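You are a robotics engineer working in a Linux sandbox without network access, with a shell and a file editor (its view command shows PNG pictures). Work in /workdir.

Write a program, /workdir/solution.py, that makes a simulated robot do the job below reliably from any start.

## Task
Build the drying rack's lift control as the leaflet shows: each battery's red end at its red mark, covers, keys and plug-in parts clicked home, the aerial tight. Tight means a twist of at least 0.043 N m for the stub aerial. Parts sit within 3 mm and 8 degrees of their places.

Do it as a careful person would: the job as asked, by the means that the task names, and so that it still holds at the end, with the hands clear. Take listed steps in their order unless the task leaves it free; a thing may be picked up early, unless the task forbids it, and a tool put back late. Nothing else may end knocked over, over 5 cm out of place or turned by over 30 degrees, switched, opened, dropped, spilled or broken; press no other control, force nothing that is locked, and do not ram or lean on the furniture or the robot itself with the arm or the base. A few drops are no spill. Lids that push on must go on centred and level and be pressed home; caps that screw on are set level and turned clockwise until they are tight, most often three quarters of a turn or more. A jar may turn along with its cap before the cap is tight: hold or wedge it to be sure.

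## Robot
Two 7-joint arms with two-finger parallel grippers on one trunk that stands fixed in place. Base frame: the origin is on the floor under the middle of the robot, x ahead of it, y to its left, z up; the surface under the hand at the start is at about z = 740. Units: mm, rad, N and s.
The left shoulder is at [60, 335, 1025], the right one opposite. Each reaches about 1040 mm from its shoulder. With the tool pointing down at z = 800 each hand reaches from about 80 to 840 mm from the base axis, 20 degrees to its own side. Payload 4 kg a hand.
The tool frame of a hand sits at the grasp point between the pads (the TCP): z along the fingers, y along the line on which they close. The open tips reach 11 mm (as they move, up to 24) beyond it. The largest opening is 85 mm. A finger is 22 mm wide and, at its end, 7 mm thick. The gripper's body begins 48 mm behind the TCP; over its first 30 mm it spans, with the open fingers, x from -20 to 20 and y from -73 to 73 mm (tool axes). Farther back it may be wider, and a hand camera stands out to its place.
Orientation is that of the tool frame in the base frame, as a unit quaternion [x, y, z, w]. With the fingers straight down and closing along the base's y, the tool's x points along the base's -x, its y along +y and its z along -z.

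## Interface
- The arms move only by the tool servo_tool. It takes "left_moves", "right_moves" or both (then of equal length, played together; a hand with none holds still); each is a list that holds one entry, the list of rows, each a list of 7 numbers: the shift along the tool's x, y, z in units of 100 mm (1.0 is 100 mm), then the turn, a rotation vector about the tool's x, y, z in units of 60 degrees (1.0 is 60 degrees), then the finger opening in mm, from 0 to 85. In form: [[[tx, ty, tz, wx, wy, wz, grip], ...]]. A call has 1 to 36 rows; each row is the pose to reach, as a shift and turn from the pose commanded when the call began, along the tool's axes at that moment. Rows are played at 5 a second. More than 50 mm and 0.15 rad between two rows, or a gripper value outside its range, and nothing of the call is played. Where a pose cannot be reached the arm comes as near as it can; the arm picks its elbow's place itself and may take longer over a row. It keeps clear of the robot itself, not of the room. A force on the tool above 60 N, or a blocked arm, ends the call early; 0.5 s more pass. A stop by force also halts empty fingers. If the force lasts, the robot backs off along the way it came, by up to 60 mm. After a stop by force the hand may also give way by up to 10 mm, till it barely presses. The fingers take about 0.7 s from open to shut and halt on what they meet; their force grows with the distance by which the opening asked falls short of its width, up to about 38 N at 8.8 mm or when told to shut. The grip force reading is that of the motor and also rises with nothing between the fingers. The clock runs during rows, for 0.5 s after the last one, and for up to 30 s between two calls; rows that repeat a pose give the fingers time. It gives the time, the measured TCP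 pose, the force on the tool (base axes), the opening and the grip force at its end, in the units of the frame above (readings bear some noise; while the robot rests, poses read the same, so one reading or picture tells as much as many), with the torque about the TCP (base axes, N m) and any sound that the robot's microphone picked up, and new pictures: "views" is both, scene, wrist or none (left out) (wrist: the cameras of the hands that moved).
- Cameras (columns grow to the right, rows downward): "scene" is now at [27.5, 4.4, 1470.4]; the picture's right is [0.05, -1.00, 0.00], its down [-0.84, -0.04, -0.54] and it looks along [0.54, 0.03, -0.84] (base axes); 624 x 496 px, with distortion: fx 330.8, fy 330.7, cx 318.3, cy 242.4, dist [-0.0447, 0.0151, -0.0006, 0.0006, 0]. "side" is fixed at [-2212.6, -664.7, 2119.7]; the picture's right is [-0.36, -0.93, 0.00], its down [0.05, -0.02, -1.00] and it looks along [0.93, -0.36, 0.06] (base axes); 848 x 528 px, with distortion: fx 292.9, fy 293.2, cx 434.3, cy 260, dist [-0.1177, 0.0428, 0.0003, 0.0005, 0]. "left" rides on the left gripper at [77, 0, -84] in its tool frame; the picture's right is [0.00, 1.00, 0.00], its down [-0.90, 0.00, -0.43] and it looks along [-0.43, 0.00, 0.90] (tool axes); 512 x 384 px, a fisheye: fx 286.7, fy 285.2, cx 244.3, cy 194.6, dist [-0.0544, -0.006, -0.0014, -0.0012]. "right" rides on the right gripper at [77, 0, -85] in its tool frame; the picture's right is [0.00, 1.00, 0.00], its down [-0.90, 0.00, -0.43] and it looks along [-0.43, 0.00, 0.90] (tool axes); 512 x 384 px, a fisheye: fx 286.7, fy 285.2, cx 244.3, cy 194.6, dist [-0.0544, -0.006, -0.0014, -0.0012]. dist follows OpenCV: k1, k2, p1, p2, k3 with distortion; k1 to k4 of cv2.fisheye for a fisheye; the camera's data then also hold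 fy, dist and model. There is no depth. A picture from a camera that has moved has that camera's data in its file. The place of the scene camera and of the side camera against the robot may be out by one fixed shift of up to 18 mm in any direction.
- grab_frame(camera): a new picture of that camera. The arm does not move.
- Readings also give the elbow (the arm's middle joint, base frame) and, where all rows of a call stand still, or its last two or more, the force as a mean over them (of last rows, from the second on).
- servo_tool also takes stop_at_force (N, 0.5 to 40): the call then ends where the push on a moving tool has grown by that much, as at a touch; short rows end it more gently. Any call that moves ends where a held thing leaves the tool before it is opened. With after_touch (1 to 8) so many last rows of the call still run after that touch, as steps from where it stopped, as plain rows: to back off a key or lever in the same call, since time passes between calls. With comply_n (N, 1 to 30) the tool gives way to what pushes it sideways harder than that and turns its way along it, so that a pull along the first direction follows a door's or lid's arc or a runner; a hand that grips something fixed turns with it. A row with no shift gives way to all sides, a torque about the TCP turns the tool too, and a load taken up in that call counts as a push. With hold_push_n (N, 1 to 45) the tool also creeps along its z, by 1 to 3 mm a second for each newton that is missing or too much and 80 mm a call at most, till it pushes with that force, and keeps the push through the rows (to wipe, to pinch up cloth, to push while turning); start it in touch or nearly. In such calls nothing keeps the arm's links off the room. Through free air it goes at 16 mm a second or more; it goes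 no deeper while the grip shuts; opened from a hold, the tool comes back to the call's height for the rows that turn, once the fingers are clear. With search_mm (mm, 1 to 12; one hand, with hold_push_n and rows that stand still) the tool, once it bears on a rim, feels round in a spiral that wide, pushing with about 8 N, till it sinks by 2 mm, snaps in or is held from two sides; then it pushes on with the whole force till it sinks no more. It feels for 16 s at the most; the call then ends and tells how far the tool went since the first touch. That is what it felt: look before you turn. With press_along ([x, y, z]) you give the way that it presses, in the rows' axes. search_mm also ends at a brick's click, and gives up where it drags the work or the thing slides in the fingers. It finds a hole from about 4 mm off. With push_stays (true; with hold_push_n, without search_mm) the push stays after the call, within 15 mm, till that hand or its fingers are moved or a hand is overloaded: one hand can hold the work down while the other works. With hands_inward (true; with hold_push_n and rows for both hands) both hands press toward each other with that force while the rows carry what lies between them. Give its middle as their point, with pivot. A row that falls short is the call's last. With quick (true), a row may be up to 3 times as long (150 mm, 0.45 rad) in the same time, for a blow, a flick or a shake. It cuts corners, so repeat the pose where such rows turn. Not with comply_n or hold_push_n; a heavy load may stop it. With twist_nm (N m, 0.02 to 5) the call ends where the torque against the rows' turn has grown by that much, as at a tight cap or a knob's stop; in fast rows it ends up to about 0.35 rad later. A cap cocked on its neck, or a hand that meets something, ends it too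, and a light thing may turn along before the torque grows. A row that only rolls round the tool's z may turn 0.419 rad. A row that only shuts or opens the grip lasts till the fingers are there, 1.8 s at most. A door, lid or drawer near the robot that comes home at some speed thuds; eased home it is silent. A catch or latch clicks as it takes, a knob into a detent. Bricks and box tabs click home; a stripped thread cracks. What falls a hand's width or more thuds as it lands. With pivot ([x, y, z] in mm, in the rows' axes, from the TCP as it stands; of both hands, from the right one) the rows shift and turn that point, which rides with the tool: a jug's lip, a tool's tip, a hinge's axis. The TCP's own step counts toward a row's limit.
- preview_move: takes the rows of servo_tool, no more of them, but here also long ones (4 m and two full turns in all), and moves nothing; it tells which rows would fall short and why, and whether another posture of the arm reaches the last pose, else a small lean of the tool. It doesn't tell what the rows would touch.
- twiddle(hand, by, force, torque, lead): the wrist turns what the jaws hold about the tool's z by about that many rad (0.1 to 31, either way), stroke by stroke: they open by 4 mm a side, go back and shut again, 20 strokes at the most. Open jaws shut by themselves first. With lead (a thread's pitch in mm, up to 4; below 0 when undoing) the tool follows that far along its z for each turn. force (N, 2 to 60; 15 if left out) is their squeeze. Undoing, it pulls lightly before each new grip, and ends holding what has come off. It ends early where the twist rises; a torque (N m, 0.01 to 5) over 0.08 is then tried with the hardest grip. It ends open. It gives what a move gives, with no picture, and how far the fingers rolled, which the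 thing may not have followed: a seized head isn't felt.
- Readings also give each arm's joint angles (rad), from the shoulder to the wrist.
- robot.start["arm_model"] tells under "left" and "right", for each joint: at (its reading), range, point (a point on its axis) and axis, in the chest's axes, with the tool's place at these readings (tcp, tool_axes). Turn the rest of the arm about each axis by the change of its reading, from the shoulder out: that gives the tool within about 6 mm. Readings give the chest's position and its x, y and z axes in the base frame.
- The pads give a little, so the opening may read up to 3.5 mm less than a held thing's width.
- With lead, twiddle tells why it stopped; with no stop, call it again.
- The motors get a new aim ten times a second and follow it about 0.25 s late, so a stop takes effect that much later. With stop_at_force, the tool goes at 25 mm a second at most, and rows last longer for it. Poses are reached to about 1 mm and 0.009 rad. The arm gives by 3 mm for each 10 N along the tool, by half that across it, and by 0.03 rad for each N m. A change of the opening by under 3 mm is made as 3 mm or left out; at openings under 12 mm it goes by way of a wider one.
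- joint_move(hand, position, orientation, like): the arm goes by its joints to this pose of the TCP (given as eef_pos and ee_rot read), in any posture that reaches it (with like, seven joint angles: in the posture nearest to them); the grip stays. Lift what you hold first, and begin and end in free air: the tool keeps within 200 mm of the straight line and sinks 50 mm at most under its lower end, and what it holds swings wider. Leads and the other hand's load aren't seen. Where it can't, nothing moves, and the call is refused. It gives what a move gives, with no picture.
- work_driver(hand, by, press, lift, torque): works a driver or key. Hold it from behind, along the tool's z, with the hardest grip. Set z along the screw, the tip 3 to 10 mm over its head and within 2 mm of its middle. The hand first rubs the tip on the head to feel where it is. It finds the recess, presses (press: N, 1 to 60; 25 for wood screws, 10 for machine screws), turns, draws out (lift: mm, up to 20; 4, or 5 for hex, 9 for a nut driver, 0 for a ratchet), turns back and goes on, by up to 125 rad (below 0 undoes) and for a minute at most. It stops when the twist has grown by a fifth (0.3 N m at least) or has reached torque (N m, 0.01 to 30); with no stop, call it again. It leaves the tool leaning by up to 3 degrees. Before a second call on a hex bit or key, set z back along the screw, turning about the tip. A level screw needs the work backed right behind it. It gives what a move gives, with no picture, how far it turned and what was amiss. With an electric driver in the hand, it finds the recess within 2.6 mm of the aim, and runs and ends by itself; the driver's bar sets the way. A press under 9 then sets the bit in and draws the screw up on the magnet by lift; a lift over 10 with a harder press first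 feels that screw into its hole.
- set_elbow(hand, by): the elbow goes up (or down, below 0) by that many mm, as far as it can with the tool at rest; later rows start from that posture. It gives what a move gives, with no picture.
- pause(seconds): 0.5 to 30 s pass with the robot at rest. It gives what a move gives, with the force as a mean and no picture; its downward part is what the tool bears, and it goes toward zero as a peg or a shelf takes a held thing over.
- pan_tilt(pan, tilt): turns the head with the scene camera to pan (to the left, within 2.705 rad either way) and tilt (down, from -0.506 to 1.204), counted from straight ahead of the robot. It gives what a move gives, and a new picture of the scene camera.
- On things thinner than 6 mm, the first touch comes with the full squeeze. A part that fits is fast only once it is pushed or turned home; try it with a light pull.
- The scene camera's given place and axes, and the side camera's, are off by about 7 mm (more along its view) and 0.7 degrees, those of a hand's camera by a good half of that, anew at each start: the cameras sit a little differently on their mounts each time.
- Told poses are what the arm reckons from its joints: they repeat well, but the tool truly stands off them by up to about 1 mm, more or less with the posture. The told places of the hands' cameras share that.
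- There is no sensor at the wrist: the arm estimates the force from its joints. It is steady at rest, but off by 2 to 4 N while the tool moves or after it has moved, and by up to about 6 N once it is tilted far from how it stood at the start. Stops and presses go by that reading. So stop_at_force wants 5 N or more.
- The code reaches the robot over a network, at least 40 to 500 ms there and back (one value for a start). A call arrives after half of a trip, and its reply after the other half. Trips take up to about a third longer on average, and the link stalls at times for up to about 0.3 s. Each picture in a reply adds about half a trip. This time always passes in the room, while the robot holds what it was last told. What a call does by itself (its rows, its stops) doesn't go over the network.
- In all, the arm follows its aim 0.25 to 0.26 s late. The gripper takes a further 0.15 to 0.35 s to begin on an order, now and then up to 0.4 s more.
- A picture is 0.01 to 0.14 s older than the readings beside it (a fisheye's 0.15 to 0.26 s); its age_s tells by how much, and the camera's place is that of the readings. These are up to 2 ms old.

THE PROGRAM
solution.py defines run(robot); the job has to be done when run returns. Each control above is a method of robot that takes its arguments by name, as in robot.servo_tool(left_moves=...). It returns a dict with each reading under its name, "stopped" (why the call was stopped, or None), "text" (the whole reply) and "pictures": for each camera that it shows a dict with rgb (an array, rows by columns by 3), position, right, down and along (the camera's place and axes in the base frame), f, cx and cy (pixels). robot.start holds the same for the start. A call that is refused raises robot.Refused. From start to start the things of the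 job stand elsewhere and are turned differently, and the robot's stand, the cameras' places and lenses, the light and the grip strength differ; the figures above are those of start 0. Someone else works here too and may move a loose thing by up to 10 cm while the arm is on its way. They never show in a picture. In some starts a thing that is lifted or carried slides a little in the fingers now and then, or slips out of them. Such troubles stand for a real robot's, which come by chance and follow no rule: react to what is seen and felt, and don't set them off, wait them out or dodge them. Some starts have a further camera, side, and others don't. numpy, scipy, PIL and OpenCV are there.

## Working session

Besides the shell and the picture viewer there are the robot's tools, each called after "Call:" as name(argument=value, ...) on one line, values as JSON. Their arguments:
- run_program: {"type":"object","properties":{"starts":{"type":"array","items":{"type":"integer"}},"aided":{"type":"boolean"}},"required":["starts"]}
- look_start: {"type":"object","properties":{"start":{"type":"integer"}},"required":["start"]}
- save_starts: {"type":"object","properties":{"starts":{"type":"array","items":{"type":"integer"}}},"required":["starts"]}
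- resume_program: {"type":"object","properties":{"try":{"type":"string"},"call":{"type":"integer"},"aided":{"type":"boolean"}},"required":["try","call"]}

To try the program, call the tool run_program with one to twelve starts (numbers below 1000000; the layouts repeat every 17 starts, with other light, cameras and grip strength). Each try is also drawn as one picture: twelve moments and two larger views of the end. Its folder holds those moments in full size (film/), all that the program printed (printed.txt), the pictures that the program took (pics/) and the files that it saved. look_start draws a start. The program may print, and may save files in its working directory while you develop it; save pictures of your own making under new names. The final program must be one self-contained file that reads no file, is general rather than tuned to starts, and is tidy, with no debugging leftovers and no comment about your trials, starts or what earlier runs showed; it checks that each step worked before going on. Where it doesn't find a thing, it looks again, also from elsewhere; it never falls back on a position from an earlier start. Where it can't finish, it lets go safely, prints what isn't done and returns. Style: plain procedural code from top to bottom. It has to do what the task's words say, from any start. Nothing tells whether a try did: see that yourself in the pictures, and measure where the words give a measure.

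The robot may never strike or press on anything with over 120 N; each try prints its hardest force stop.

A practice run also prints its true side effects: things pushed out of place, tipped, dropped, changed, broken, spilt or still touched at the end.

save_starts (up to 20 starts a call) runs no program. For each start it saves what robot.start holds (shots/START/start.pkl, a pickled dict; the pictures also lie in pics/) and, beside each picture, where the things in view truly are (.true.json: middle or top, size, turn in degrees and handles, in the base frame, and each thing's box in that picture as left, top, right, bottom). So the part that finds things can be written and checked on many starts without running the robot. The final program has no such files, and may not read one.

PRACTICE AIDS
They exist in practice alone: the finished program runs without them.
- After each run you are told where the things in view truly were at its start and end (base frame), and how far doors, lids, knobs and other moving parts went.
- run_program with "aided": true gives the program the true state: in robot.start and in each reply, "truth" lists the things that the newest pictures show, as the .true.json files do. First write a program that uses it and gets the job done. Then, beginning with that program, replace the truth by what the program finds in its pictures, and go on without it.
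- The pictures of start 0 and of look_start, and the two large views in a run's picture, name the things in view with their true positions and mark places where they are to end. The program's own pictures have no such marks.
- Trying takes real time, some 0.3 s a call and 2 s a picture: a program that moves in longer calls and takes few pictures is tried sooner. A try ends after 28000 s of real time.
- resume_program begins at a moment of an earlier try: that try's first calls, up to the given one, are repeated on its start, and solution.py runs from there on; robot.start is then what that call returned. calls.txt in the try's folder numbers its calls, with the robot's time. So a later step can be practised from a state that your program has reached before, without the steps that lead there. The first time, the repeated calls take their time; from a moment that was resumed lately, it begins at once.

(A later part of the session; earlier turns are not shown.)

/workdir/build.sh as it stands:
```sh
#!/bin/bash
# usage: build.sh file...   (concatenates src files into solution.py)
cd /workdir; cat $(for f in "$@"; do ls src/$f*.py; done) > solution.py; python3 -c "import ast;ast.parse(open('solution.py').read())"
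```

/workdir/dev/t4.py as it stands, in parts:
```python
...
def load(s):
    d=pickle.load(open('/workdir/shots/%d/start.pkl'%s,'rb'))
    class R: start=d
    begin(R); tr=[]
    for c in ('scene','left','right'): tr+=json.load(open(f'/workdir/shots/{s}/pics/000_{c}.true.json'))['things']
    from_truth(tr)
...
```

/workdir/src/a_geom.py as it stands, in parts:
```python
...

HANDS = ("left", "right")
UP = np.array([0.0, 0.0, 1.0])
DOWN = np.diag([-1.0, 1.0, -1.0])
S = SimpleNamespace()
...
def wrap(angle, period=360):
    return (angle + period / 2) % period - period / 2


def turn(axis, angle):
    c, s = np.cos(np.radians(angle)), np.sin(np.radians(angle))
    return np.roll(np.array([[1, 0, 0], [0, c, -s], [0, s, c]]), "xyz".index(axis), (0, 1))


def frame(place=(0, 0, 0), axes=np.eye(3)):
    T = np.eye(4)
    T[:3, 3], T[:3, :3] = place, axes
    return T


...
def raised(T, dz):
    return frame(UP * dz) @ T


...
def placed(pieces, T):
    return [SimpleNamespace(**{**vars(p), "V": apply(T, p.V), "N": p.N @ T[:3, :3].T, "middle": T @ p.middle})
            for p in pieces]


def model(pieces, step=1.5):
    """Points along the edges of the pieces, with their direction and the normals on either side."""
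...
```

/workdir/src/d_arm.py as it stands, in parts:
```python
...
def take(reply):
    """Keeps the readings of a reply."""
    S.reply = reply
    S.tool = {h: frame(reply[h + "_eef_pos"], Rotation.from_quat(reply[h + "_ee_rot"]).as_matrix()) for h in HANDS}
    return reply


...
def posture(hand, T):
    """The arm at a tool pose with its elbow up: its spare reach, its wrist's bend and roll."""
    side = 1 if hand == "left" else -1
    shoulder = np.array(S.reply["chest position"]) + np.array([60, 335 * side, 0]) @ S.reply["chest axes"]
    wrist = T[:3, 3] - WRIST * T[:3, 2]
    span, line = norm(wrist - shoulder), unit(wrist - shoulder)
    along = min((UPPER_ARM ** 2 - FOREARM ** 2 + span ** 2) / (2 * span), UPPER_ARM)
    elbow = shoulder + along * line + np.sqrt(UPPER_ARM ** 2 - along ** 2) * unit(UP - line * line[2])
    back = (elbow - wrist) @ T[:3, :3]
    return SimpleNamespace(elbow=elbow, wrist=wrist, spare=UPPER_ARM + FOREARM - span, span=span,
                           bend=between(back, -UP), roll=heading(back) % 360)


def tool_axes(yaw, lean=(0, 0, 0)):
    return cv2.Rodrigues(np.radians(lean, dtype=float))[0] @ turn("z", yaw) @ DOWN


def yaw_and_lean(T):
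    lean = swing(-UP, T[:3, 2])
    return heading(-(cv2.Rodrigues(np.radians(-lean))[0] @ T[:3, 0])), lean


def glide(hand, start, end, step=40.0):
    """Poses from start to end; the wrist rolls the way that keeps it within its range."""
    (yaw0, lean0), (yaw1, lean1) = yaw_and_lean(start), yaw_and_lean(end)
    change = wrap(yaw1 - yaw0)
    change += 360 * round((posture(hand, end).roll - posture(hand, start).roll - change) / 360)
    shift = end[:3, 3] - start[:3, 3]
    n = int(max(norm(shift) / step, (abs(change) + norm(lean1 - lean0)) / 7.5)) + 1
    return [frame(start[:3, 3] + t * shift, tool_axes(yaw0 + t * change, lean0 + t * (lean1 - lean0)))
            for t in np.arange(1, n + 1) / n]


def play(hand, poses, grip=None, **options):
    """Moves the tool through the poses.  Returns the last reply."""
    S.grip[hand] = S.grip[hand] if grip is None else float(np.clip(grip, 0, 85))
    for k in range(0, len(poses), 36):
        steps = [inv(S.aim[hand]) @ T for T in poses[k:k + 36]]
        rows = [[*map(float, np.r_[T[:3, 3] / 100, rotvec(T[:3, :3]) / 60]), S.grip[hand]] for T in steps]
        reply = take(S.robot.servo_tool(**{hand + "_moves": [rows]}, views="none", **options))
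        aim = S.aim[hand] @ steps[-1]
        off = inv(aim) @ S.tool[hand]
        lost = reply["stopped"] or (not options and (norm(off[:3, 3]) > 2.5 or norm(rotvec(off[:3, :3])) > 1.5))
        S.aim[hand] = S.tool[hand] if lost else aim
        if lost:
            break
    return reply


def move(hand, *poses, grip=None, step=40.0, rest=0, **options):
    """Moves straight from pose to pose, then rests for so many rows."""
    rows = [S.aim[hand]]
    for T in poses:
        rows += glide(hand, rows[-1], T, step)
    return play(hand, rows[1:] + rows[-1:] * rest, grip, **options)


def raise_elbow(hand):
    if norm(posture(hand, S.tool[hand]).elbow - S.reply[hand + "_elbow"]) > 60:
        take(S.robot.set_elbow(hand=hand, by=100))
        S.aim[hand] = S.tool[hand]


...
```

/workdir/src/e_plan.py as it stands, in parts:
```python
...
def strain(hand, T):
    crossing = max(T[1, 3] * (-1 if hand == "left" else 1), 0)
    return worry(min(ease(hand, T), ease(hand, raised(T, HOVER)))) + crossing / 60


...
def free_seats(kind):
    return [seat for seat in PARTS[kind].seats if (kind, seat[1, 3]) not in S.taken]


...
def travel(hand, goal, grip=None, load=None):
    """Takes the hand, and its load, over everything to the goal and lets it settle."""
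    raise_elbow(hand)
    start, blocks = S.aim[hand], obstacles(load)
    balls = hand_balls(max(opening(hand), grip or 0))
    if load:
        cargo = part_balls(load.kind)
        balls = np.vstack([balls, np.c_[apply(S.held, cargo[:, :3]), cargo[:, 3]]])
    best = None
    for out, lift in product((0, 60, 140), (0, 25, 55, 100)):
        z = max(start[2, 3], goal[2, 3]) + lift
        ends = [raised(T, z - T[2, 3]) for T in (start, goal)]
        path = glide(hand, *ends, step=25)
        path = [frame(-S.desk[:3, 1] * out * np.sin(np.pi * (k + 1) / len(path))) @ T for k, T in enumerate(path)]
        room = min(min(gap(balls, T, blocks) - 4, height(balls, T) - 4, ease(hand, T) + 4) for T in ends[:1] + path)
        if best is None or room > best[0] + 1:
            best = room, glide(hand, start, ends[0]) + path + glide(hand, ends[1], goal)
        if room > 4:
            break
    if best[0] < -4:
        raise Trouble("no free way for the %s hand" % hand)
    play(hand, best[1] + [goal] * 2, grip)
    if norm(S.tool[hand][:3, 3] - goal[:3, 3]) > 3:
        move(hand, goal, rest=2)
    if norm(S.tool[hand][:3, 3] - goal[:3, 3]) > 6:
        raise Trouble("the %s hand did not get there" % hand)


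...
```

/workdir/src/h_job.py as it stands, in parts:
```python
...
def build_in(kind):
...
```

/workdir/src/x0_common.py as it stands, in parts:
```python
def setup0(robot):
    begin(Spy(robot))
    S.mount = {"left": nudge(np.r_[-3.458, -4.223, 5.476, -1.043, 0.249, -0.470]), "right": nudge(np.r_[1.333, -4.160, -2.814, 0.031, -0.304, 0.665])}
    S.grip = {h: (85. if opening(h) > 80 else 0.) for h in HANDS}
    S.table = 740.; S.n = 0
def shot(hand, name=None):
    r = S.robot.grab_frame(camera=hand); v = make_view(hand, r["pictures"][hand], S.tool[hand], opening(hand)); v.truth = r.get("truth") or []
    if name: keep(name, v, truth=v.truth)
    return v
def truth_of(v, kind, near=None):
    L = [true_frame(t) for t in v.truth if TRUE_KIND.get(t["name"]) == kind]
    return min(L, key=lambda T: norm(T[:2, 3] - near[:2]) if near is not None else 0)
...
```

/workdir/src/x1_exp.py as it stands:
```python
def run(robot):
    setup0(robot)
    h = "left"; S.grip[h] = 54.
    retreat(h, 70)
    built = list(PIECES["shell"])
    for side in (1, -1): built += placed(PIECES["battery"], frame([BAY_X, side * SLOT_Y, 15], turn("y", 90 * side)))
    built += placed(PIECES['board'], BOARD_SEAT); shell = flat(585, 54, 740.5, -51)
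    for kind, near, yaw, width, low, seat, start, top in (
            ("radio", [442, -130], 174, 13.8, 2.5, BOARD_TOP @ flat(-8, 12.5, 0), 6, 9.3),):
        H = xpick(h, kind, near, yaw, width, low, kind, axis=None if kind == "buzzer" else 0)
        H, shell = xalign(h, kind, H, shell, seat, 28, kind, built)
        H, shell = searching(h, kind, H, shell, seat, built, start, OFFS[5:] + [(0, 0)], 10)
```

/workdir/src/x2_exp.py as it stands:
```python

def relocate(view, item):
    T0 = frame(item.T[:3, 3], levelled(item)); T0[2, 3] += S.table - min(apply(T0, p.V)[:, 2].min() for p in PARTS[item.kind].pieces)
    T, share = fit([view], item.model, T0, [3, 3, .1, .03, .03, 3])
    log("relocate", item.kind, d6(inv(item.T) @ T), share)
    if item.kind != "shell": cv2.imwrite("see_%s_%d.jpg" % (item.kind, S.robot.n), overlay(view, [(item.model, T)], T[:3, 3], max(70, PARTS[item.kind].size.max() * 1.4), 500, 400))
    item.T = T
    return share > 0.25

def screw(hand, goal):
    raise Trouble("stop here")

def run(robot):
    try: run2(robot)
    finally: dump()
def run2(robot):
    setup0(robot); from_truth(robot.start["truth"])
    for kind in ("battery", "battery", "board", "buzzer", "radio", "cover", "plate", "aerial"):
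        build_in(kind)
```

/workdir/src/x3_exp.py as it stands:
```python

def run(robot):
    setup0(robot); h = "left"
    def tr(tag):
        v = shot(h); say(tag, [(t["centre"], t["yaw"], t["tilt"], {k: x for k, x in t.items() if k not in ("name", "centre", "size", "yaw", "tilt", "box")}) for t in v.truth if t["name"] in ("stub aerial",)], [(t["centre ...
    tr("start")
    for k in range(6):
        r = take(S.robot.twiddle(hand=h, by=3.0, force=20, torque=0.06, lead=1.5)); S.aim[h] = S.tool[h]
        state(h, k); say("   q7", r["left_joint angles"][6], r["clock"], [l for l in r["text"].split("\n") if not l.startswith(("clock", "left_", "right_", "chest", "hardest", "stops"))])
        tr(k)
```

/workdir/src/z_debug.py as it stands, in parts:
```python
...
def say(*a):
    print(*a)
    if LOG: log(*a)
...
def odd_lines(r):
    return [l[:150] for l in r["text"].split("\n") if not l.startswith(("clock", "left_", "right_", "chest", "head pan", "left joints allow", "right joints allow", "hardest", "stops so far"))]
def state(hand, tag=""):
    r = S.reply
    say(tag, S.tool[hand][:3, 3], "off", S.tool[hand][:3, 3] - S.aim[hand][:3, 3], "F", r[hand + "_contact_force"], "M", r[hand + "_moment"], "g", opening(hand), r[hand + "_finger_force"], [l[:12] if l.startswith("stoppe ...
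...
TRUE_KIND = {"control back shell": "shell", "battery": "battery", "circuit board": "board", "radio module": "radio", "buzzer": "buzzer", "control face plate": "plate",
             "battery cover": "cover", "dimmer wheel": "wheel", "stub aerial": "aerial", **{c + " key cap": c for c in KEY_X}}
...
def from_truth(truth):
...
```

Call:
resume_program(try="014_start0", call=142, aided=true)

```text
start 0: the program ran to its end; ended at 454 s after 13 calls; force stops 0; side effects: none; picture: runs/017_start0/film.png
truly, at the start (base frame, mm): control back shell middle [583.0, 55.0, 748.0], turned -52.0 degrees; battery middle [371.0, 180.0, 747.0], turned 112.0 degrees; battery middle [501.0, 151.0, 747.0], turned 48.0 degrees; circuit board middle [327.0, 49.0, 753.0], turned -59.0 degrees; radio module middle [442.0, -130.0, 745.0], turned -6.0 degrees; buzzer middle [385.0, -53.0, 745.0], turned 7.0 degrees; control face plate middle [486.0, -63.0, 749.0], turned -39.0 degrees; battery cover middle [743.0, -134.0, 749.0], turned 75.0 degrees; dimmer wheel middle [598.0, -154.0, 747.0], turned 104.0 degrees; stub aerial middle [642.0, -104.0, 748.0], turned 97.0 degrees; green key cap middle [455.0, 63.0, 748.0], turned 70.0 degrees; red key cap middle [715.0, -35.0, 748.0], turned 31.0 degrees; blue key cap middle [541.0, -172.0, 748.0], turned -97.0 degrees; yellow key cap middle [564.0, -251.0, 748.0], turned -38.0 degrees; control leaflet middle [678.0, 140.0, 887.0], turned -45.0 degrees; battery rest middle [444.0, 189.0, 743.0], turned -45.0 degrees
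truly, at the end (base frame, mm): control back shell middle [589.0, 61.0, 748.0], turned -48.0 degrees; circuit board middle [612.0, 36.0, 763.0], turned -47.0 degrees; control face plate middle [612.0, 36.0, 759.0], turned -47.0 degrees; battery cover middle [545.0, 109.0, 759.0], turned 133.0 degrees; dimmer wheel middle [598.0, -154.0, 747.0], turned 104.0 degrees; stub aerial middle [594.0, 73.0, 792.0], turned 171.0 degrees; green key cap middle [455.0, 63.0, 748.0], turned 70.0 degrees; red key cap middle [715.0, -35.0, 748.0], turned 31.0 degrees; blue key cap middle [541.0, -172.0, 748.0], turned -97.0 degrees; yellow key cap middle [564.0, -251.0, 748.0], turned -38.0 degrees; control leaflet middle [678.0, 140.0, 887.0], turned -45.0 degrees; battery rest middle [444.0, 189.0, 743.0], turned -45.0 degrees; board rest middle [378.0, 109.0, 744.0], turned -44.0 degrees; cable drum middle [806.0, -191.0, 757.0], turned -45.0 degrees; large gear middle [732.0, -265.0, 744.0], turned -45.0 degrees; pinion shaft middle [870.0, -247.0, 781.0], turned -45.0 degrees
start [([592.0, 68.0, 795.0], 120.0, 0, {'foot_top_z': [771.0, 819.0]})] [([585.0, 56.0, 748.0], -50.0)]
0 [592.6  70.9 798. ] off [0. 0. 0.] F [-0.3, -0.6, -0.1] M [-0.03, -0.04, 0.01] g 28.3 0.0 ['fingers rolled: 3.002', 'strokes: 2']
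   q7 2.342 336.4 ['head pan, tilt: [0.054, 1.002]', 'fingers rolled: 3.002', 'strokes: 2']
0 [([594.0, 70.0, 795.0], -52.0, 0, {'foot_top_z': [771.0, 819.0]})] [([588.0, 59.0, 748.0], -49.0)]
1 [593.8  71.9 797.9] off [0. 0. 0.] F [-0.8, 0.3, -0.6] M [-0.02, -0.27, 0.09] g 28.3 0.0 ['fingers rolled: 3.002', 'strokes: 3']
   q7 2.257 361.6 ['head pan, tilt: [0.054, 1.002]', 'fingers rolled: 3.002', 'strokes: 3']
1 [([594.0, 71.0, 794.0], 136.0, 0, {'foot_top_z': [770.0, 818.0]})] [([588.0, 59.0, 748.0], -49.0)]
2 [594.3  72.4 798.2] off [0. 0. 0.] F [-0.8, 1.9, 1.1] M [-0.31, -0.12, 0.08] g 28.3 0.1 ['fingers rolled: 3.002', 'strokes: 3']
   q7 2.155 386.0 ['head pan, tilt: [0.054, 1.002]', 'fingers rolled: 3.002', 'strokes: 3']
2 [([594.0, 71.0, 794.0], -35.0, 0, {'foot_top_z': [770.0, 818.0]})] [([588.0, 59.0, 748.0], -49.0)]
3 [593.5  73.7 798.7] off [0. 0. 0.] F [0.8, -0.2, -0.8] M [0.02, 0.14, -0.02] g 28.3 0.0 ['fingers rolled: 3.002', 'strokes: 3']
   q7 2.059 410.6 ['head pan, tilt: [0.054, 1.002]', 'fingers rolled: 3.002', 'strokes: 3']
3 [([594.0, 73.0, 793.0], 153.0, 0, {'foot_top_z': [769.0, 817.0]})] [([588.0, 60.0, 748.0], -48.0)]
4 [594.9  73.8 799.4] off [0. 0. 0.] F [-0.3, 0.3, -1.5] M [-0.08, -0.04, 0.0] g 28.3 0.0 ['fingers rolled: 3.002', 'strokes: 3']
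   q7 1.96 435.2 ['head pan, tilt: [0.054, 1.002]', 'fingers rolled: 3.002', 'strokes: 3']
4 [([595.0, 72.0, 793.0], -17.0, 0, {'foot_top_z': [769.0, 817.0]})] [([589.0, 61.0, 748.0], -48.0)]
5 [594.3  74.3 800.2] off [0. 0. 0.] F [0.7, 0.2, -1.2] M [-0.09, 0.14, -0.05] g 28.1 0.1 ['fingers rolled: 3.002', 'strokes: 2']
   q7 2.773 453.1 ['head pan, tilt: [0.054, 1.002]', 'fingers rolled: 3.002', 'strokes: 2']
5 [([594.0, 73.0, 792.0], 171.0, 0, {'foot_top_z': [768.0, 816.0]})] [([589.0, 61.0, 748.0], -48.0)]
```

```bash
cd /workdir; tail -2 runs/017_start0/calls.txt; sed -i 's/for k in range(6):/for k in range(5):/; s/by=3.0, force=20, torque=0.06, lead=1.5/by=2.0, force=20, torque=0.06, lead=1.0/' src/x3_exp.py; ./build.sh a_ b_ c_ d_ e_ h_ z_ x0 x3
```

```text
154 453.1 s twiddle
155 453.3 s grab_frame
```

Call:
resume_program(try="017_start0", call=155, aided=true)

```text
start 0: the program ran to its end; ended at 524 s after 11 calls; force stops 0; side effects: none; picture: runs/018_start0/film.png
truly, at the start (base frame, mm): control back shell middle [583.0, 55.0, 748.0], turned -52.0 degrees; battery middle [371.0, 180.0, 747.0], turned 112.0 degrees; battery middle [501.0, 151.0, 747.0], turned 48.0 degrees; circuit board middle [327.0, 49.0, 753.0], turned -59.0 degrees; radio module middle [442.0, -130.0, 745.0], turned -6.0 degrees; buzzer middle [385.0, -53.0, 745.0], turned 7.0 degrees; control face plate middle [486.0, -63.0, 749.0], turned -39.0 degrees; battery cover middle [743.0, -134.0, 749.0], turned 75.0 degrees; dimmer wheel middle [598.0, -154.0, 747.0], turned 104.0 degrees; stub aerial middle [642.0, -104.0, 748.0], turned 97.0 degrees; green key cap middle [455.0, 63.0, 748.0], turned 70.0 degrees; red key cap middle [715.0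, -35.0, 748.0], turned 31.0 degrees; blue key cap middle [541.0, -172.0, 748.0], turned -97.0 degrees; yellow key cap middle [564.0, -251.0, 748.0], turned -38.0 degrees; control leaflet middle [678.0, 140.0, 887.0], turned -45.0 degrees; battery rest middle [444.0, 189.0, 743.0], turned -45.0 degrees
truly, at the end (base frame, mm): control back shell middle [583.0, 63.0, 748.0], turned -68.0 degrees; circuit board middle [597.0, 31.0, 763.0], turned -68.0 degrees; control face plate middle [597.0, 31.0, 759.0], turned -67.0 degrees; battery cover middle [558.0, 124.0, 759.0], turned 113.0 degrees; dimmer wheel middle [598.0, -154.0, 747.0], turned 104.0 degrees; stub aerial middle [594.0, 72.0, 792.0], turned 104.0 degrees; green key cap middle [455.0, 63.0, 748.0], turned 70.0 degrees; red key cap middle [715.0, -35.0, 748.0], turned 31.0 degrees; blue key cap middle [541.0, -172.0, 748.0], turned -97.0 degrees; yellow key cap middle [564.0, -251.0, 748.0], turned -38.0 degrees; control leaflet middle [682.0, 143.0, 887.0], turned -46.0 degrees; battery rest middle [444.0, 189.0, 743.0], turned -45.0 degrees; board rest middle [378.0, 109.0, 744.0], turned -44.0 degrees; cable drum middle [806.0, -191.0, 757.0], turned -45.0 degrees; large gear middle [732.0, -265.0, 744.0], turned -45.0 degrees; pinion shaft middle [870.0, -247.0, 781.0], turned -45.0 degrees
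start [([594.0, 73.0, 792.0], 171.0, 0, {'foot_top_z': [768.0, 816.0]})] [([589.0, 61.0, 748.0], -48.0)]
0 [594.5  75.1 800.6] off [0. 0. 0.] F [1.2, 0.8, -0.8] M [-0.11, 0.19, 0.01] g 27.1 0.0 ['fingers rolled: 0.559', 'strokes: 2', 'stopped: the']
   q7 1.566 474.7 ['head pan, tilt: [0.054, 1.002]', 'fingers rolled: 0.559', 'strokes: 2', 'stopped: the twist at the wrist rose to the torque asked for']
0 [([595.0, 74.0, 792.0], 129.0, 0, {'foot_top_z': [768.0, 816.0]})] [([589.0, 61.0, 748.0], -48.0)]
1 [594.3  75.5 800.8] off [0. 0. 0.] F [-0.3, 0.5, 0.6] M [-0.06, 0.07, -0.03] g 28.3 0.0 ['fingers rolled: 0.035', 'strokes: 2', 'stopped: the']
   q7 1.63 487.0 ['head pan, tilt: [0.054, 1.002]', 'fingers rolled: 0.035', 'strokes: 2', 'stopped: the twist at the wrist rose to the torque asked for']
1 [([595.0, 73.0, 792.0], 123.0, 0, {'foot_top_z': [768.0, 816.0]})] [([588.0, 61.0, 748.0], -49.0)]
2 [593.7  74.6 800.7] off [0. 0. 0.] F [-0.1, 0.0, 0.3] M [-0.02, 0.09, 0.06] g 28.3 0.1 ['fingers rolled: 0.052', 'strokes: 2', 'stopped: the']
   q7 1.705 499.4 ['head pan, tilt: [0.054, 1.002]', 'fingers rolled: 0.052', 'strokes: 2', 'stopped: the twist at the wrist rose to the torque asked for']
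2 [([595.0, 73.0, 792.0], 117.0, 0, {'foot_top_z': [768.0, 816.0]})] [([587.0, 62.0, 748.0], -55.0)]
3 [593.6  74.7 800.8] off [0. 0. 0.] F [0.1, 0.0, 0.2] M [-0.05, 0.03, 0.06] g 28.1 0.1 ['fingers rolled: 0.035', 'strokes: 2', 'stopped: the']
   q7 1.796 511.4 ['head pan, tilt: [0.054, 1.002]', 'fingers rolled: 0.035', 'strokes: 2', 'stopped: the twist at the wrist rose to the torque asked for']
3 [([595.0, 73.0, 792.0], 109.0, 0, {'foot_top_z': [768.0, 816.0]})] [([586.0, 63.0, 748.0], -61.0)]
4 [593.2  74.3 800.9] off [0. 0. 0.] F [1.2, 1.7, -0.4] M [-0.32, 0.14, 0.04] g 28.1 0.0 ['fingers rolled: 0.035', 'strokes: 2', 'stopped: the']
   q7 1.861 523.7 ['head pan, tilt: [0.054, 1.002]', 'fingers rolled: 0.035', 'strokes: 2', 'stopped: the twist at the wrist rose to the torque asked for']
4 [([594.0, 72.0, 792.0], 104.0, 0, {'foot_top_z': [768.0, 816.0]})] [([583.0, 63.0, 748.0], -68.0)]
```

```bash
cd /workdir; cat > src/x3_exp.py <<'E'

def run(robot):
    setup0(robot); h = "left"; S.grip[h] = 28.
    def tr(tag):
        v = shot(h); A = [t for t in v.truth if t["name"] == "stub aerial"][0]; B = [t for t in v.truth if t["name"] == "control face plate"][0]
        say("  ", tag, A["centre"], A["yaw"], A["tilt"], "plate", B["centre"], B["yaw"], "rel", (A["yaw"] - B["yaw"]) % 360); return v
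    tr("start"); axis = frame([592.5, 68, 798.5], S.aim[h][:3, :3]); yaw0 = yaw_and_lean(axis)[0] + 165
    for k, tw in enumerate([.05] * 9 + [.08, .12, .2, .3]):
        A = frame(axis[:3, 3] - UP * min(k, 6) * .45, tool_axes(yaw0))
        move(h, S.aim[h], grip=28, rest=2); move(h, A, rest=1); move(h, A, grip=0, rest=4)
        n = 28 if k < 9 else 8
        r = play(h, [A @ frame(axes=turn("z", (6 if k < 9 else 3) * j)) for j in range(1, n)], hold_push_n=8 if k < 9 else 20, twist_nm=tw); S.aim[h] = S.tool[h]
        state(h, k); say("   turned", round(wrap(yaw0 - yaw_and_lean(S.tool[h])[0]), 1), (r["stopped"] or "")[:100]); tr(k)
E
./build.sh a_ b_ c_ d_ e_ h_ z_ x0 x3; grep twiddle runs/017_start0/calls.txt
```

```text
144 336.4 s twiddle
146 361.6 s twiddle
148 386.0 s twiddle
150 410.6 s twiddle
152 435.2 s twiddle
154 453.1 s twiddle
```

Call:
resume_program(try="017_start0", call=144, aided=true)

```text
start 0: the program ran to its end; ended at 452 s after 66 calls; force stops 0; side effects: ct face is still touched; ct aerial is still touched; picture: runs/019_start0/film.png
truly, at the start (base frame, mm): control back shell middle [583.0, 55.0, 748.0], turned -52.0 degrees; battery middle [371.0, 180.0, 747.0], turned 112.0 degrees; battery middle [501.0, 151.0, 747.0], turned 48.0 degrees; circuit board middle [327.0, 49.0, 753.0], turned -59.0 degrees; radio module middle [442.0, -130.0, 745.0], turned -6.0 degrees; buzzer middle [385.0, -53.0, 745.0], turned 7.0 degrees; control face plate middle [486.0, -63.0, 749.0], turned -39.0 degrees; battery cover middle [743.0, -134.0, 749.0], turned 75.0 degrees; dimmer wheel middle [598.0, -154.0, 747.0], turned 104.0 degrees; stub aerial middle [642.0, -104.0, 748.0], turned 97.0 degrees; green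 key cap middle [455.0, 63.0, 748.0], turned 70.0 degrees; red key cap middle [715.0, -35.0, 748.0], turned 31.0 degrees; blue key cap middle [541.0, -172.0, 748.0], turned -97.0 degrees; yellow key cap middle [564.0, -251.0, 748.0], turned -38.0 degrees; control leaflet middle [678.0, 140.0, 887.0], turned -45.0 degrees; battery rest middle [444.0, 189.0, 743.0], turned -45.0 degrees
truly, at the end (base frame, mm): control back shell middle [589.0, 53.0, 748.0], turned -50.0 degrees; circuit board middle [611.0, 26.0, 763.0], turned -50.0 degrees; control face plate middle [611.0, 27.0, 759.0], turned -50.0 degrees; battery cover middle [546.0, 103.0, 759.0], turned 130.0 degrees; dimmer wheel middle [598.0, -154.0, 747.0], turned 104.0 degrees; stub aerial middle [595.0, 65.0, 793.0], turned -133.0 degrees; green key cap middle [455.0, 63.0, 748.0], turned 70.0 degrees; red key cap middle [715.0, -35.0, 748.0], turned 31.0 degrees; blue key cap middle [541.0, -172.0, 748.0], turned -97.0 degrees; yellow key cap middle [564.0, -251.0, 748.0], turned -38.0 degrees; control leaflet middle [678.0, 140.0, 887.0], turned -45.0 degrees; battery rest middle [444.0, 189.0, 743.0], turned -45.0 degrees; board rest middle [378.0, 109.0, 744.0], turned -44.0 degrees; cable drum middle [806.0, -191.0, 757.0], turned -45.0 degrees; large gear middle [732.0, -265.0, 744.0], turned -45.0 degrees; pinion shaft middle [870.0, -247.0, 781.0], turned -45.0 degrees
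orque grew by the amount asked; the commanded pose is now the mea
   3 [594.0, 67.0, 794.0] -27.0 0 plate [610.0, 29.0, 759.0] -49.0 rel 22.0
4 [592.1  68.8 796.8] off [0. 0. 0.] F [-0.5, 1.5, -0.9] M [-0.16, 0.01, -0.04] g 18.5 37.8 ['stopped in r']
   turned 3.9 stopped in row 3 (left hand): the torque grew by the amount asked; the commanded pose is now the mea
   4 [594.0, 67.0, 794.0] -31.0 0 plate [610.0, 29.0, 759.0] -49.0 rel 18.0
5 [592.8  68.2 795.9] off [0. 0. 0.] F [0.5, 1.6, -1.0] M [-0.23, 0.06, -0.01] g 18.5 37.5 ['stopped in r']
   turned 3.0 stopped in row 2 (left hand): the torque grew by the amount asked; the commanded pose is now the mea
   5 [594.0, 67.0, 794.0] -34.0 0 plate [610.0, 28.0, 759.0] -49.0 rel 15.0
6 [593.   67.9 795.7] off [0. 0. 0.] F [1.3, 0.8, -3.5] M [-0.07, 0.2, 0.01] g 18.5 37.6 ['stopped in r']
   turned 12.4 stopped in row 4 (left hand): the torque grew by the amount asked; the commanded pose is now the mea
   6 [594.0, 66.0, 794.0] -47.0 0 plate [610.0, 28.0, 759.0] -49.0 rel 2.0
7 [592.9  68.4 795.8] off [0. 0. 0.] F [-0.3, 0.9, -1.4] M [-0.12, 0.0, 0.01] g 18.0 37.3 ['stopped in r']
   turned 19.7 stopped in row 5 (left hand): the torque grew by the amount asked; the commanded pose is now the mea
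   7 [594.0, 66.0, 794.0] -67.0 0 plate [610.0, 28.0, 759.0] -49.0 rel 342.0
8 [592.5  67.8 795.7] off [0. 0. 0.] F [1.1, 1.2, 0.4] M [-0.15, 0.17, 0.06] g 18.5 38.2 ['stopped in r']
   turned 2.4 stopped in row 2 (left hand): the torque grew by the amount asked; the commanded pose is now the mea
   8 [594.0, 66.0, 794.0] -69.0 0 plate [610.0, 28.0, 759.0] -49.0 rel 340.0
9 [593.5  68.  795.4] off [0. 0. 0.] F [-3.9, 3.1, 18.4] M [0.09, 0.33, -0.02] g 18.5 37.2 []
   turned 20.7 
   9 [595.0, 66.0, 793.0] -90.0 0 plate [611.0, 28.0, 759.0] -49.0 rel 319.0
10 [592.   68.1 791.4] off [0. 0. 0.] F [-0.3, 1.6, 1.1] M [-0.26, -0.06, 0.0] g 18.0 38.1 ['stopped in r']
   turned 5.8 stopped in row 3 (left hand): the torque grew by the amount asked; the commanded pose is now the mea
   10 [594.0, 66.0, 794.0] -95.0 0 plate [611.0, 28.0, 759.0] -49.0 rel 314.0
11 [594.1  67.4 795.3] off [0. 0. 0.] F [-6.9, 4.9, 20.3] M [-0.1, 0.03, 0.0] g 18.0 37.6 []
   turned 20.9 
   11 [595.0, 65.0, 793.0] -116.0 0 plate [611.0, 27.0, 759.0] -50.0 rel 294.0
12 [592.6  68.3 791.3] off [0. 0. 0.] F [-2.1, 1.9, 18.6] M [-0.09, 0.3, 0.1] g 18.5 37.5 []
   turned 20.7 
   12 [595.0, 65.0, 793.0] -133.0 0 plate [611.0, 27.0, 759.0] -50.0 rel 277.0
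```

```bash
cd /workdir; cat > src/x3_exp.py <<'E'

def run(robot):
    setup0(robot); h = "left"; S.grip[h] = 28.
    def tr(tag):
        v = shot(h); A = [t for t in v.truth if t["name"] == "stub aerial"][0]; B = [t for t in v.truth if t["name"] == "control face plate"][0]
        say("  ", tag, A["centre"], A["yaw"], A["tilt"], "plate", B["centre"], B["yaw"], "rel", (A["yaw"] - B["yaw"]) % 360); return np.array(A["centre"]), B["yaw"]
    c, y0 = tr("start"); yaw0 = yaw_and_lean(S.aim[h])[0] + 100
    for k, (tw, pre, by) in enumerate([(.02, 0, 1.5), (.03, 0, .5), (.043, 0, .5), (.06, 0, .5), (.075, 0, .3), (.1, 5, .3), (.14, 5, .3), (.2, 8, .3), (.3, 12, .3), (.5, 20, .3)]):
        A = frame([*(c[:2] - [.5, 0]), 799 + pre * .5], tool_axes(yaw0))
        move(h, A, grip=28, rest=1); move(h, A, grip=0, rest=4)
        if pre: move(h, raised(A, -pre * .7), rest=2, step=2, stop_at_force=40); state(h, "pre")
        r = take(S.robot.twiddle(hand=h, by=by, force=25, torque=tw, lead=1.0)); S.aim[h] = S.tool[h]
        say(tw, pre, "z", S.tool[h][2, 3], "turned", round(wrap(yaw0 - yaw_and_lean(S.tool[h])[0]), 1), odd_lines(r)); c, y = tr(k)
E
./build.sh a_ b_ c_ d_ e_ h_ z_ x0 x3
```

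```text
(no output)
```

Call:
resume_program(try="017_start0", call=155, aided=true)

```text
start 0: the program ran to its end; ended at 615 s after 46 calls; force stops 0; side effects: none; picture: runs/020_start0/film.png
truly, at the start (base frame, mm): control back shell middle [583.0, 55.0, 748.0], turned -52.0 degrees; battery middle [371.0, 180.0, 747.0], turned 112.0 degrees; battery middle [501.0, 151.0, 747.0], turned 48.0 degrees; circuit board middle [327.0, 49.0, 753.0], turned -59.0 degrees; radio module middle [442.0, -130.0, 745.0], turned -6.0 degrees; buzzer middle [385.0, -53.0, 745.0], turned 7.0 degrees; control face plate middle [486.0, -63.0, 749.0], turned -39.0 degrees; battery cover middle [743.0, -134.0, 749.0], turned 75.0 degrees; dimmer wheel middle [598.0, -154.0, 747.0], turned 104.0 degrees; stub aerial middle [642.0, -104.0, 748.0], turned 97.0 degrees; green key cap middle [455.0, 63.0, 748.0], turned 70.0 degrees; red key cap middle [715.0, -35.0, 748.0], turned 31.0 degrees; blue key cap middle [541.0, -172.0, 748.0], turned -97.0 degrees; yellow key cap middle [564.0, -251.0, 748.0], turned -38.0 degrees; control leaflet middle [678.0, 140.0, 887.0], turned -45.0 degrees; battery rest middle [444.0, 189.0, 743.0], turned -45.0 degrees
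truly, at the end (base frame, mm): control back shell middle [574.0, 56.0, 748.0], turned -79.0 degrees; circuit board middle [581.0, 21.0, 763.0], turned -79.0 degrees; control face plate middle [581.0, 21.0, 759.0], turned -78.0 degrees; battery cover middle [561.0, 120.0, 759.0], turned 102.0 degrees; dimmer wheel middle [598.0, -154.0, 747.0], turned 104.0 degrees; stub aerial middle [585.0, 63.0, 792.0], turned 91.0 degrees; green key cap middle [455.0, 63.0, 748.0], turned 70.0 degrees; red key cap middle [715.0, -35.0, 748.0], turned 31.0 degrees; blue key cap middle [541.0, -172.0, 748.0], turned -97.0 degrees; yellow key cap middle [564.0, -251.0, 748.0], turned -38.0 degrees; control leaflet middle [685.0, 145.0, 887.0], turned -45.0 degrees; battery rest middle [444.0, 189.0, 743.0], turned -45.0 degrees; board rest middle [378.0, 109.0, 744.0], turned -44.0 degrees; cable drum middle [806.0, -191.0, 757.0], turned -45.0 degrees; large gear middle [732.0, -265.0, 744.0], turned -45.0 degrees; pinion shaft middle [870.0, -247.0, 781.0], turned -45.0 degrees
218.0
0.02 0 z 811.1 turned 32.7 ['the left upper arm leant on something, up to 25 N', 'fingers rolled: 0.384', 'strokes: 2', 'stopped: the twist at the wrist rose to the torque asked for']
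   0 [592.0, 67.0, 792.0] 144.0 0 plate [609.0, 29.0, 759.0] -48.0 rel 192.0
0.03 0 z 798.3 turned 4.3 ['fingers rolled: 0.035', 'strokes: 2', 'stopped: the twist at the wrist rose to the torque asked for']
   1 [592.0, 67.0, 792.0] 138.0 0 plate [610.0, 29.0, 759.0] -48.0 rel 186.0
0.043 0 z 799.1 turned 4.7 ['fingers rolled: 0.035', 'strokes: 2', 'stopped: the twist at the wrist rose to the torque asked for']
   2 [592.0, 67.0, 792.0] 131.0 0 plate [610.0, 29.0, 759.0] -48.0 rel 179.0
0.06 0 z 799.2 turned 5.6 ['fingers rolled: 0.035', 'strokes: 2', 'stopped: the twist at the wrist rose to the torque asked for']
   3 [593.0, 67.0, 792.0] 125.0 0 plate [610.0, 29.0, 759.0] -48.0 rel 173.0
0.075 0 z 798.9 turned 7.4 ['fingers rolled: 0.035', 'strokes: 2', 'stopped: the twist at the wrist rose to the torque asked for']
   4 [593.0, 68.0, 792.0] 116.0 0 plate [606.0, 28.0, 759.0] -55.0 rel 171.0
pre [592.8  68.4 801.8] off [0.3 0.4 3.8] F [-0.9, 1.5, 4.7] M [-0.11, 0.12, -0.07] g 18.5 37.7 []
0.1 5 z 801.8 turned 8.5 ['fingers rolled: 0.035', 'strokes: 2', 'stopped: the twist at the wrist rose to the torque asked for']
   5 [592.0, 67.0, 792.0] 105.0 0 plate [597.0, 25.0, 759.0] -65.0 rel 170.0
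pre [592.1  67.3 801.6] off [0.6 0.3 3.6] F [-1.3, 0.8, 7.6] M [0.06, 0.27, 0.04] g 18.5 38.1 []
0.14 5 z 802.1 turned 8.6 ['fingers rolled: 0.035', 'strokes: 2', 'stopped: the twist at the wrist rose to the torque asked for']
   6 [590.0, 66.0, 792.0] 96.0 0 plate [588.0, 24.0, 759.0] -74.0 rel 170.0
pre [589.4  66.  802.9] off [-0.1  0.   5.5] F [-2.4, 0.9, 9.7] M [0.15, 0.12, 0.05] g 18.0 38.1 []
0.2 8 z 803.1 turned 6.0 ['fingers rolled: 0.035', 'strokes: 2', 'stopped: the twist at the wrist rose to the torque asked for']
   7 [588.0, 64.0, 792.0] 94.0 0 plate [584.0, 22.0, 759.0] -76.0 rel 170.0
pre [588.   63.8 804.9] off [ 0.5 -0.2  8.3] F [-3.1, 2.3, 11.7] M [-0.03, 0.23, 0.04] g 18.0 37.9 []
0.3 12 z 804.9 turned 17.4 ['fingers rolled: 0.297', 'strokes: 1']
   8 [588.0, 63.0, 792.0] 92.0 0 plate [584.0, 21.0, 759.0] -77.0 rel 169.0
pre [588.   62.2 810.5] off [ 0.5 -0.8 15.5] F [-6.8, 3.2, 23.0] M [0.14, 0.11, -0.02] g 10.1 37.6 []
0.5 20 z 811.0 turned 17.4 ['fingers rolled: 0.297', 'strokes: 1']
   9 [585.0, 63.0, 792.0] 91.0 0 plate [581.0, 21.0, 759.0] -78.0 rel 169.0
```

```bash
cd /workdir; grep "#" runs/017_start0/log.txt | grep twid | cut -c1-190;  grep "#" runs/020_start0/log.txt | head -8 | cut -c1-230; grep -c . runs/014_start0/log.txt; grep "set_e" runs/014_start0/log.txt | cut -c1-200
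```

```text
  #2 twidd l  {'hand': 'left', 'by': 3.0, 'force': 20, 'torque': 0.06, 'lead': 1.5} [592.6, 70.9, 798.0] F [-0.3, -0.6, -0.1] g 28.3 el [431, 318, 1224] q7 2.342 fingers rolled: 3.002 stroke
  #4 twidd l  {'hand': 'left', 'by': 3.0, 'force': 20, 'torque': 0.06, 'lead': 1.5} [593.8, 71.9, 797.9] F [-0.8, 0.3, -0.6] g 28.3 el [423, 309, 1236] q7 2.257 fingers rolled: 3.002 strokes
  #6 twidd l  {'hand': 'left', 'by': 3.0, 'force': 20, 'torque': 0.06, 'lead': 1.5} [594.3, 72.4, 798.2] F [-0.8, 1.9, 1.1] g 28.3 el [417, 301, 1246] q7 2.155 fingers rolled: 3.002 strokes:
  #8 twidd l  {'hand': 'left', 'by': 3.0, 'force': 20, 'torque': 0.06, 'lead': 1.5} [593.5, 73.7, 798.7] F [0.8, -0.2, -0.8] g 28.3 el [412, 296, 1253] q7 2.059 fingers rolled: 3.002 strokes
  #10 twidd l  {'hand': 'left', 'by': 3.0, 'force': 20, 'torque': 0.06, 'lead': 1.5} [594.9, 73.8, 799.4] F [-0.3, 0.3, -1.5] g 28.3 el [408, 291, 1258] q7 1.96 fingers rolled: 3.002 strokes
  #12 twidd l  {'hand': 'left', 'by': 3.0, 'force': 20, 'torque': 0.06, 'lead': 1.5} [594.3, 74.3, 800.2] F [0.7, 0.2, -1.2] g 28.1 el [423, 316, 1237] q7 2.773 fingers rolled: 3.002 strokes
  #1 grab_frame {'camera': 'left'}
  #2 servo l 36  [592.8, 72.1, 802.5] F [-0.1, -1.8, -0.1] g 28.1 el [466, 368, 1131] q7 3.068 left hand out of reach, approached as far as the arm can: row 5 (row 5: joint 7 at its end (1 is at the shoulder); short by 0.0 mm and 
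  #3 servo l 35  [594.1, 68.8, 810.9] F [-2.1, -0.4, 2.4] g 10.1 el [467, 368, 1124] q7 3.072 left hand out of reach, approached as far as the arm can: row 1 (row 1: joint 7 at its end (1 is at the shoulder); short by 0.0 mm and 0
  #4 twidd l  {'hand': 'left', 'by': 1.5, 'force': 25, 'torque': 0.02, 'lead': 1.0} [593.3, 69.5, 811.1] F [0.2, -1.3, -1.0] g 16.3 el [446, 348, 1191] q7 1.438 the left upper arm leant on something, up to 25 N fingers rolled: 0.3
  #5 grab_frame {'camera': 'left'}
  #6 servo l 6  [591.8, 66.6, 798.6] F [0.1, -0.9, -1.1] g 28.3 el [444, 330, 1197] q7 0.908
  #7 servo l 5  [591.8, 66.6, 798.5] F [-0.2, -1.2, -1.5] g 18.0 el [444, 330, 1197] q7 0.908
  #8 twidd l  {'hand': 'left', 'by': 0.5, 'force': 25, 'torque': 0.03, 'lead': 1.0} [591.6, 66.8, 798.3] F [0.5, 0.9, -1.1] g 28.1 el [444, 330, 1197] q7 0.988 fingers rolled: 0.035 strokes: 2 stopped: the twist at the wrist rose 
202
  #1 set_e r  {'hand': 'right', 'by': 100} [495.9, -221.9, 1004.7] F [0.8, 0.6, 0.1] g 85.2 el [230, -360, 1408] q7 2.683 right hand out of reach, approached as far as the arm can: row 1
  #4 set_e l  {'hand': 'left', 'by': 100} [522.6, 149.6, 1019.8] F [-0.6, -0.5, -0.9] g 85.2 el [248, 285, 1399] q7 2.704 left hand out of reach, approached as far as the arm can: row 1
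  #24 set_e l  {'hand': 'left', 'by': 100} [497.6, 147.7, 799.7] F [1.0, 1.9, 0.6] g 13.9 el [263, 147, 1345] q7 -1.218 left hand out of reach, approached as far as the arm can: row 1
  #65 set_e r  {'hand': 'right', 'by': 100} [449.4, -130.7, 799.6] F [1.1, 0.3, -0.4] g 13.9 el [368, -276, 1306] q7 -0.553 right hand out of reach, approached as far as the arm can: row 1
  #95 set_e r  {'hand': 'right', 'by': 100} [486.0, -62.8, 794.9] F [0.8, 1.4, -0.7] g 58.1 el [316, -199, 1332] q7 1.817 right hand out of reach, approached as far as the arm can: row 1
  #110 set_e r  {'hand': 'right', 'by': 100} [644.0, -116.3, 797.8] F [1.3, 1.2, -0.9] g 18.5 el [370, -148, 1244] q7 -1.81 right hand out of reach, approached as far as the arm can: row 1
  #117 set_e r  {'hand': 'right', 'by': 100} [503.7, -3.5, 822.3] F [1.6, 0.9, 0.3] g 29.3 el [300, -189, 1341] q7 -0.096 right hand out of reach, approached as far as the arm can: row 1
  #125 set_e l  {'hand': 'left', 'by': 100} [491.9, -13.5, 796.1] F [-0.8, 0.4, -2.3] g 18.0 el [270, 53, 1261] q7 0.71 left hand out of reach, approached as far as the arm can: row 1
  #132 set_e l  {'hand': 'left', 'by': 100} [504.1, -12.7, 820.0] F [-0.4, 0.8, -0.2] g 29.3 el [239, -18, 1179] q7 -2.309 left hand out of reach, approached as far as the arm can: row 1
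```

```bash
cd /workdir; python3 - <<'E'
import json
p='src/d_arm.py'; s=open(p).read()
a=s.index("def glide("); b=s.index("def play(")
s=s[:a]+'''def glide(start, end, step=40.0, roll=0.0):
    """Poses from start to end; of the two ways to turn, the one nearer to roll is taken."""
    (yaw0, lean0), (yaw1, lean1) = yaw_and_lean(start), yaw_and_lean(end)
    change, shift = roll + wrap(yaw1 - yaw0 - roll), end[:3, 3] - start[:3, 3]
    n = int(max(norm(shift) / step, (abs(change) + norm(lean1 - lean0)) / 7.5)) + 1
    return [frame(start[:3, 3] + t * shift, tool_axes(yaw0 + t * change, lean0 + t * (lean1 - lean0)))
            for t in np.arange(1, n + 1) / n]


def roll_now(hand):
    return 180 - SIDE[hand] * np.degrees(S.reply[hand + "_joint angles"][6])


'''+s[b:]
s=s.replace("glide(hand, rows[-1], T, step)","glide(rows[-1], T, step)")
s=s.replace('''    side = 1 if hand == "left" else -1
    shoulder = np.array(S.reply["chest position"]) + np.array([60, 335 * side, 0]) @ S.reply["chest axes"]''','''    shoulder = np.array(S.reply["chest position"]) + np.array([60, 335 * SIDE[hand], 0]) @ S.reply["chest axes"]''')
s=s.replace('''"_elbow"]) > 60''','''"_elbow"]) > 80''')
open(p,'w').write(s)
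p='src/a_geom.py'; s=open(p).read()
s=s.replace('HANDS = ("left", "right")\n','HANDS = ("left", "right")\nSIDE = {"left": 1, "right": -1}\n')
open(p,'w').write(s)
p='src/e_plan.py'; s=open(p).read()
s=s.replace('''max(T[1, 3] * (-1 if hand == "left" else 1), 0)''','''max(-SIDE[hand] * T[1, 3], 0)''')
s=s.replace("path = glide(hand, *ends, step=25)","path = glide(*ends, 25, posture(hand, goal).roll - roll_now(hand))")
s=s.replace("glide(hand, start, ends[0]) + path + glide(hand, ends[1], goal)","glide(start, ends[0]) + path + glide(ends[1], goal)")
s=s.replace('''    side = 1 if hand == "left" else -1
    homes''','''    side = SIDE[hand]
    homes''')
open(p,'w').write(s)
tr=[]
for c in ('scene','left','right'): tr+=json.load(open(f'/workdir/shots/0/pics/000_{c}.true.json'))['things']
u={}
for t in tr: t.pop('box',0); u[(t['name'],tuple(t['centre']))]=t
open('src/x1_exp.py','w').write("\nTRUTH0 = %r\n"%list(u.values())+'''
def mark_built(kinds):
    for kind in kinds:
        item = next(t for t in S.things if t.kind == kind); seat = free_seats(kind)[0]
        S.things.remove(item); S.taken.append((kind, seat[1, 3])); S.shell.pieces = S.shell.pieces + placed(item.pieces, seat)
    S.shell.model = model(S.shell.pieces, 2.5)
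''')
s=open('src/x2_exp.py').read()
s=s[:s.index("def run2")]+'''def run2(robot):
    setup0(robot); from_truth(TRUTH0); S.grip["left"] = 28.; S.hand = "left"
    S.shell.T = truth_of(shot("left"), "shell"); S.shell.T[2, 3] = 740
    mark_built(("battery", "battery", "board", "buzzer", "radio", "cover", "plate", "aerial"))
    move("left", raised(S.aim["left"], 70))
    for kind in ("wheel", "green", "yellow", "red", "blue"):
        build_in(kind)
        v = shot(S.hand, kind + "_done"); say([(t["name"], t["centre"], t["yaw"], t["tilt"], t["foot_top_z"]) for t in v.truth if TRUE_KIND.get(t["name"]) in (kind, "plate")])
'''
open('src/x2_exp.py','w').write(s)
E
./build.sh a_ b_ c_ d_ e_ h_ z_ x0 x1 x2; grep twid runs/018_start0/calls.txt | tail -5
```

```text
157 474.7 s twiddle
159 487.0 s twiddle
161 499.4 s twiddle
163 511.4 s twiddle
165 523.7 s twiddle
```

Call:
resume_program(try="018_start0", call=159, aided=true)

```text
start 0: the program ran to its end; ended at 821 s after 156 calls; force stops 0; side effects: none; picture: runs/021_start0/film.png
truly, at the start (base frame, mm): control back shell middle [583.0, 55.0, 748.0], turned -52.0 degrees; battery middle [371.0, 180.0, 747.0], turned 112.0 degrees; battery middle [501.0, 151.0, 747.0], turned 48.0 degrees; circuit board middle [327.0, 49.0, 753.0], turned -59.0 degrees; radio module middle [442.0, -130.0, 745.0], turned -6.0 degrees; buzzer middle [385.0, -53.0, 745.0], turned 7.0 degrees; control face plate middle [486.0, -63.0, 749.0], turned -39.0 degrees; battery cover middle [743.0, -134.0, 749.0], turned 75.0 degrees; dimmer wheel middle [598.0, -154.0, 747.0], turned 104.0 degrees; stub aerial middle [642.0, -104.0, 748.0], turned 97.0 degrees; green key cap middle [455.0, 63.0, 748.0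], turned 70.0 degrees; red key cap middle [715.0, -35.0, 748.0], turned 31.0 degrees; blue key cap middle [541.0, -172.0, 748.0], turned -97.0 degrees; yellow key cap middle [564.0, -251.0, 748.0], turned -38.0 degrees; control leaflet middle [678.0, 140.0, 887.0], turned -45.0 degrees; battery rest middle [444.0, 189.0, 743.0], turned -45.0 degrees
truly, at the end (base frame, mm): control back shell middle [589.0, 62.0, 748.0], turned -49.0 degrees; circuit board middle [612.0, 35.0, 763.0], turned -49.0 degrees; control face plate middle [611.0, 35.0, 759.0], turned -49.0 degrees; battery cover middle [546.0, 111.0, 759.0], turned 131.0 degrees; dimmer wheel middle [652.0, 8.0, 776.0], turned -170.0 degrees; stub aerial middle [595.0, 74.0, 792.0], turned 123.0 degrees; green key cap middle [580.0, 55.0, 769.0], turned -139.0 degrees; red key cap middle [595.0, 37.0, 769.0], turned -140.0 degrees; blue key cap middle [611.0, 18.0, 769.0], turned 131.0 degrees; yellow key cap middle [626.0, 0.0, 769.0], turned 40.0 degrees; control leaflet middle [678.0, 140.0, 887.0], turned -45.0 degrees; battery rest middle [444.0, 189.0, 743.0], turned -45.0 degrees; board rest middle [378.0, 109.0, 744.0], turned -44.0 degrees; cable drum middle [806.0, -191.0, 757.0], turned -45.0 degrees; large gear middle [732.0, -265.0, 744.0], turned -45.0 degrees; pinion shaft middle [870.0, -247.0, 781.0], turned -45.0 degrees
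[651.0, 7.0, 776.0], -170.0, 0, [768.0, 783.0])]
green ('left', False, np.float64(3.7), array([455.  ,  63.  , 766.98]), np.float64(70.0), array([ 0., -0.,  0.]), array([484.96,  31.81, 747.9 , -97.52,  45.48,  97.52])) 0.5
green ('left', False, np.float64(11.5), array([469.92,  49.15, 767.44]), np.float64(-50.00000000000002), array([-26.81, -22.5 ,   0.  ]), array([499.1, -38.9, 740. ,   0. ,   0. ,  60. ])) 0.2
green ('left', True, np.float64(4.8), array([499.87, -39.31, 775.88]), np.float64(59.99999999999999), array([ 0., -0.,  0.]), array([578.08,  54.48, 758.12,   0.  ,   0.  ,  40.47])) 0.1
[('control face plate', [611.0, 35.0, 759.0], -49.0, 0, [750.0, 768.0]), ('green key cap', [579.0, 54.0, 769.0], -139.0, 0, [758.0, 779.0])]
yellow ('right', False, np.float64(11.3), array([ 575.02, -259.61,  767.54]), np.float64(142.00000000000003), array([21.55, 27.58, -0.  ]), array([513.24,   3.53, 740.  ,   0.  ,   0.  , -60.  ])) 0.1
yellow ('right', True, np.float64(4.2), array([512.59,   2.79, 775.88]), np.float64(-59.99999999999999), array([ 0., -0.,  0.]), array([ 625.5 ,    0.88,  757.8 ,    0.01,    0.01, -138.85])) 0.1
[('control face plate', [611.0, 35.0, 759.0], -49.0, 0, [750.0, 768.0]), ('yellow key cap', [626.0, -1.0, 769.0], 40.0, 0, [758.0, 779.0])]
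red ('right', False, np.float64(6.2), array([708.54, -38.88, 768.3 ]), np.float64(-149.0), array([  9.27, -15.43,   0.  ]), array([513.24,   3.53, 747.9 ,  45.96,  81.23, -45.96])) 0.3
red ('right', False, np.float64(9.5), array([526.05, -17.66, 767.44]), np.float64(121.0), array([30.  , 18.03, -0.  ]), array([513.24,   3.53, 740.  ,   0.  ,   0.  , -60.  ])) 0.2
red ('right', True, np.float64(6.2), array([513.54,   3.61, 775.88]), np.float64(-149.99999999999997), array([ 0., -0.,  0.]), array([594.69,  36.14, 758.17,   0.  ,   0.01,  40.65])) 0.1
[('control face plate', [611.0, 35.0, 759.0], -49.0, 0, [750.0, 768.0]), ('red key cap', [594.0, 37.0, 769.0], -140.0, 0, [758.0, 779.0])]
blue ('right', False, np.float64(10.0), array([ 539.3 , -185.88,  767.54]), np.float64(83.00000000000001), array([34.74, -4.27,  0.  ]), array([513.24,   3.53, 740.  ,   0.  ,   0.  , -60.  ])) 0.2
blue ('right', True, np.float64(4.5), array([513.52,   3.91, 775.88]), np.float64(120.00000000000001), array([ 0., -0.,  0.]), array([610.14,  17.73, 758.07,   0.  ,  -0.01, -49.66])) 0.1
[('control face plate', [611.0, 35.0, 759.0], -49.0, 0, [750.0, 768.0]), ('blue key cap', [611.0, 18.0, 769.0], 131.0, 0, [758.0, 779.0])]
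```

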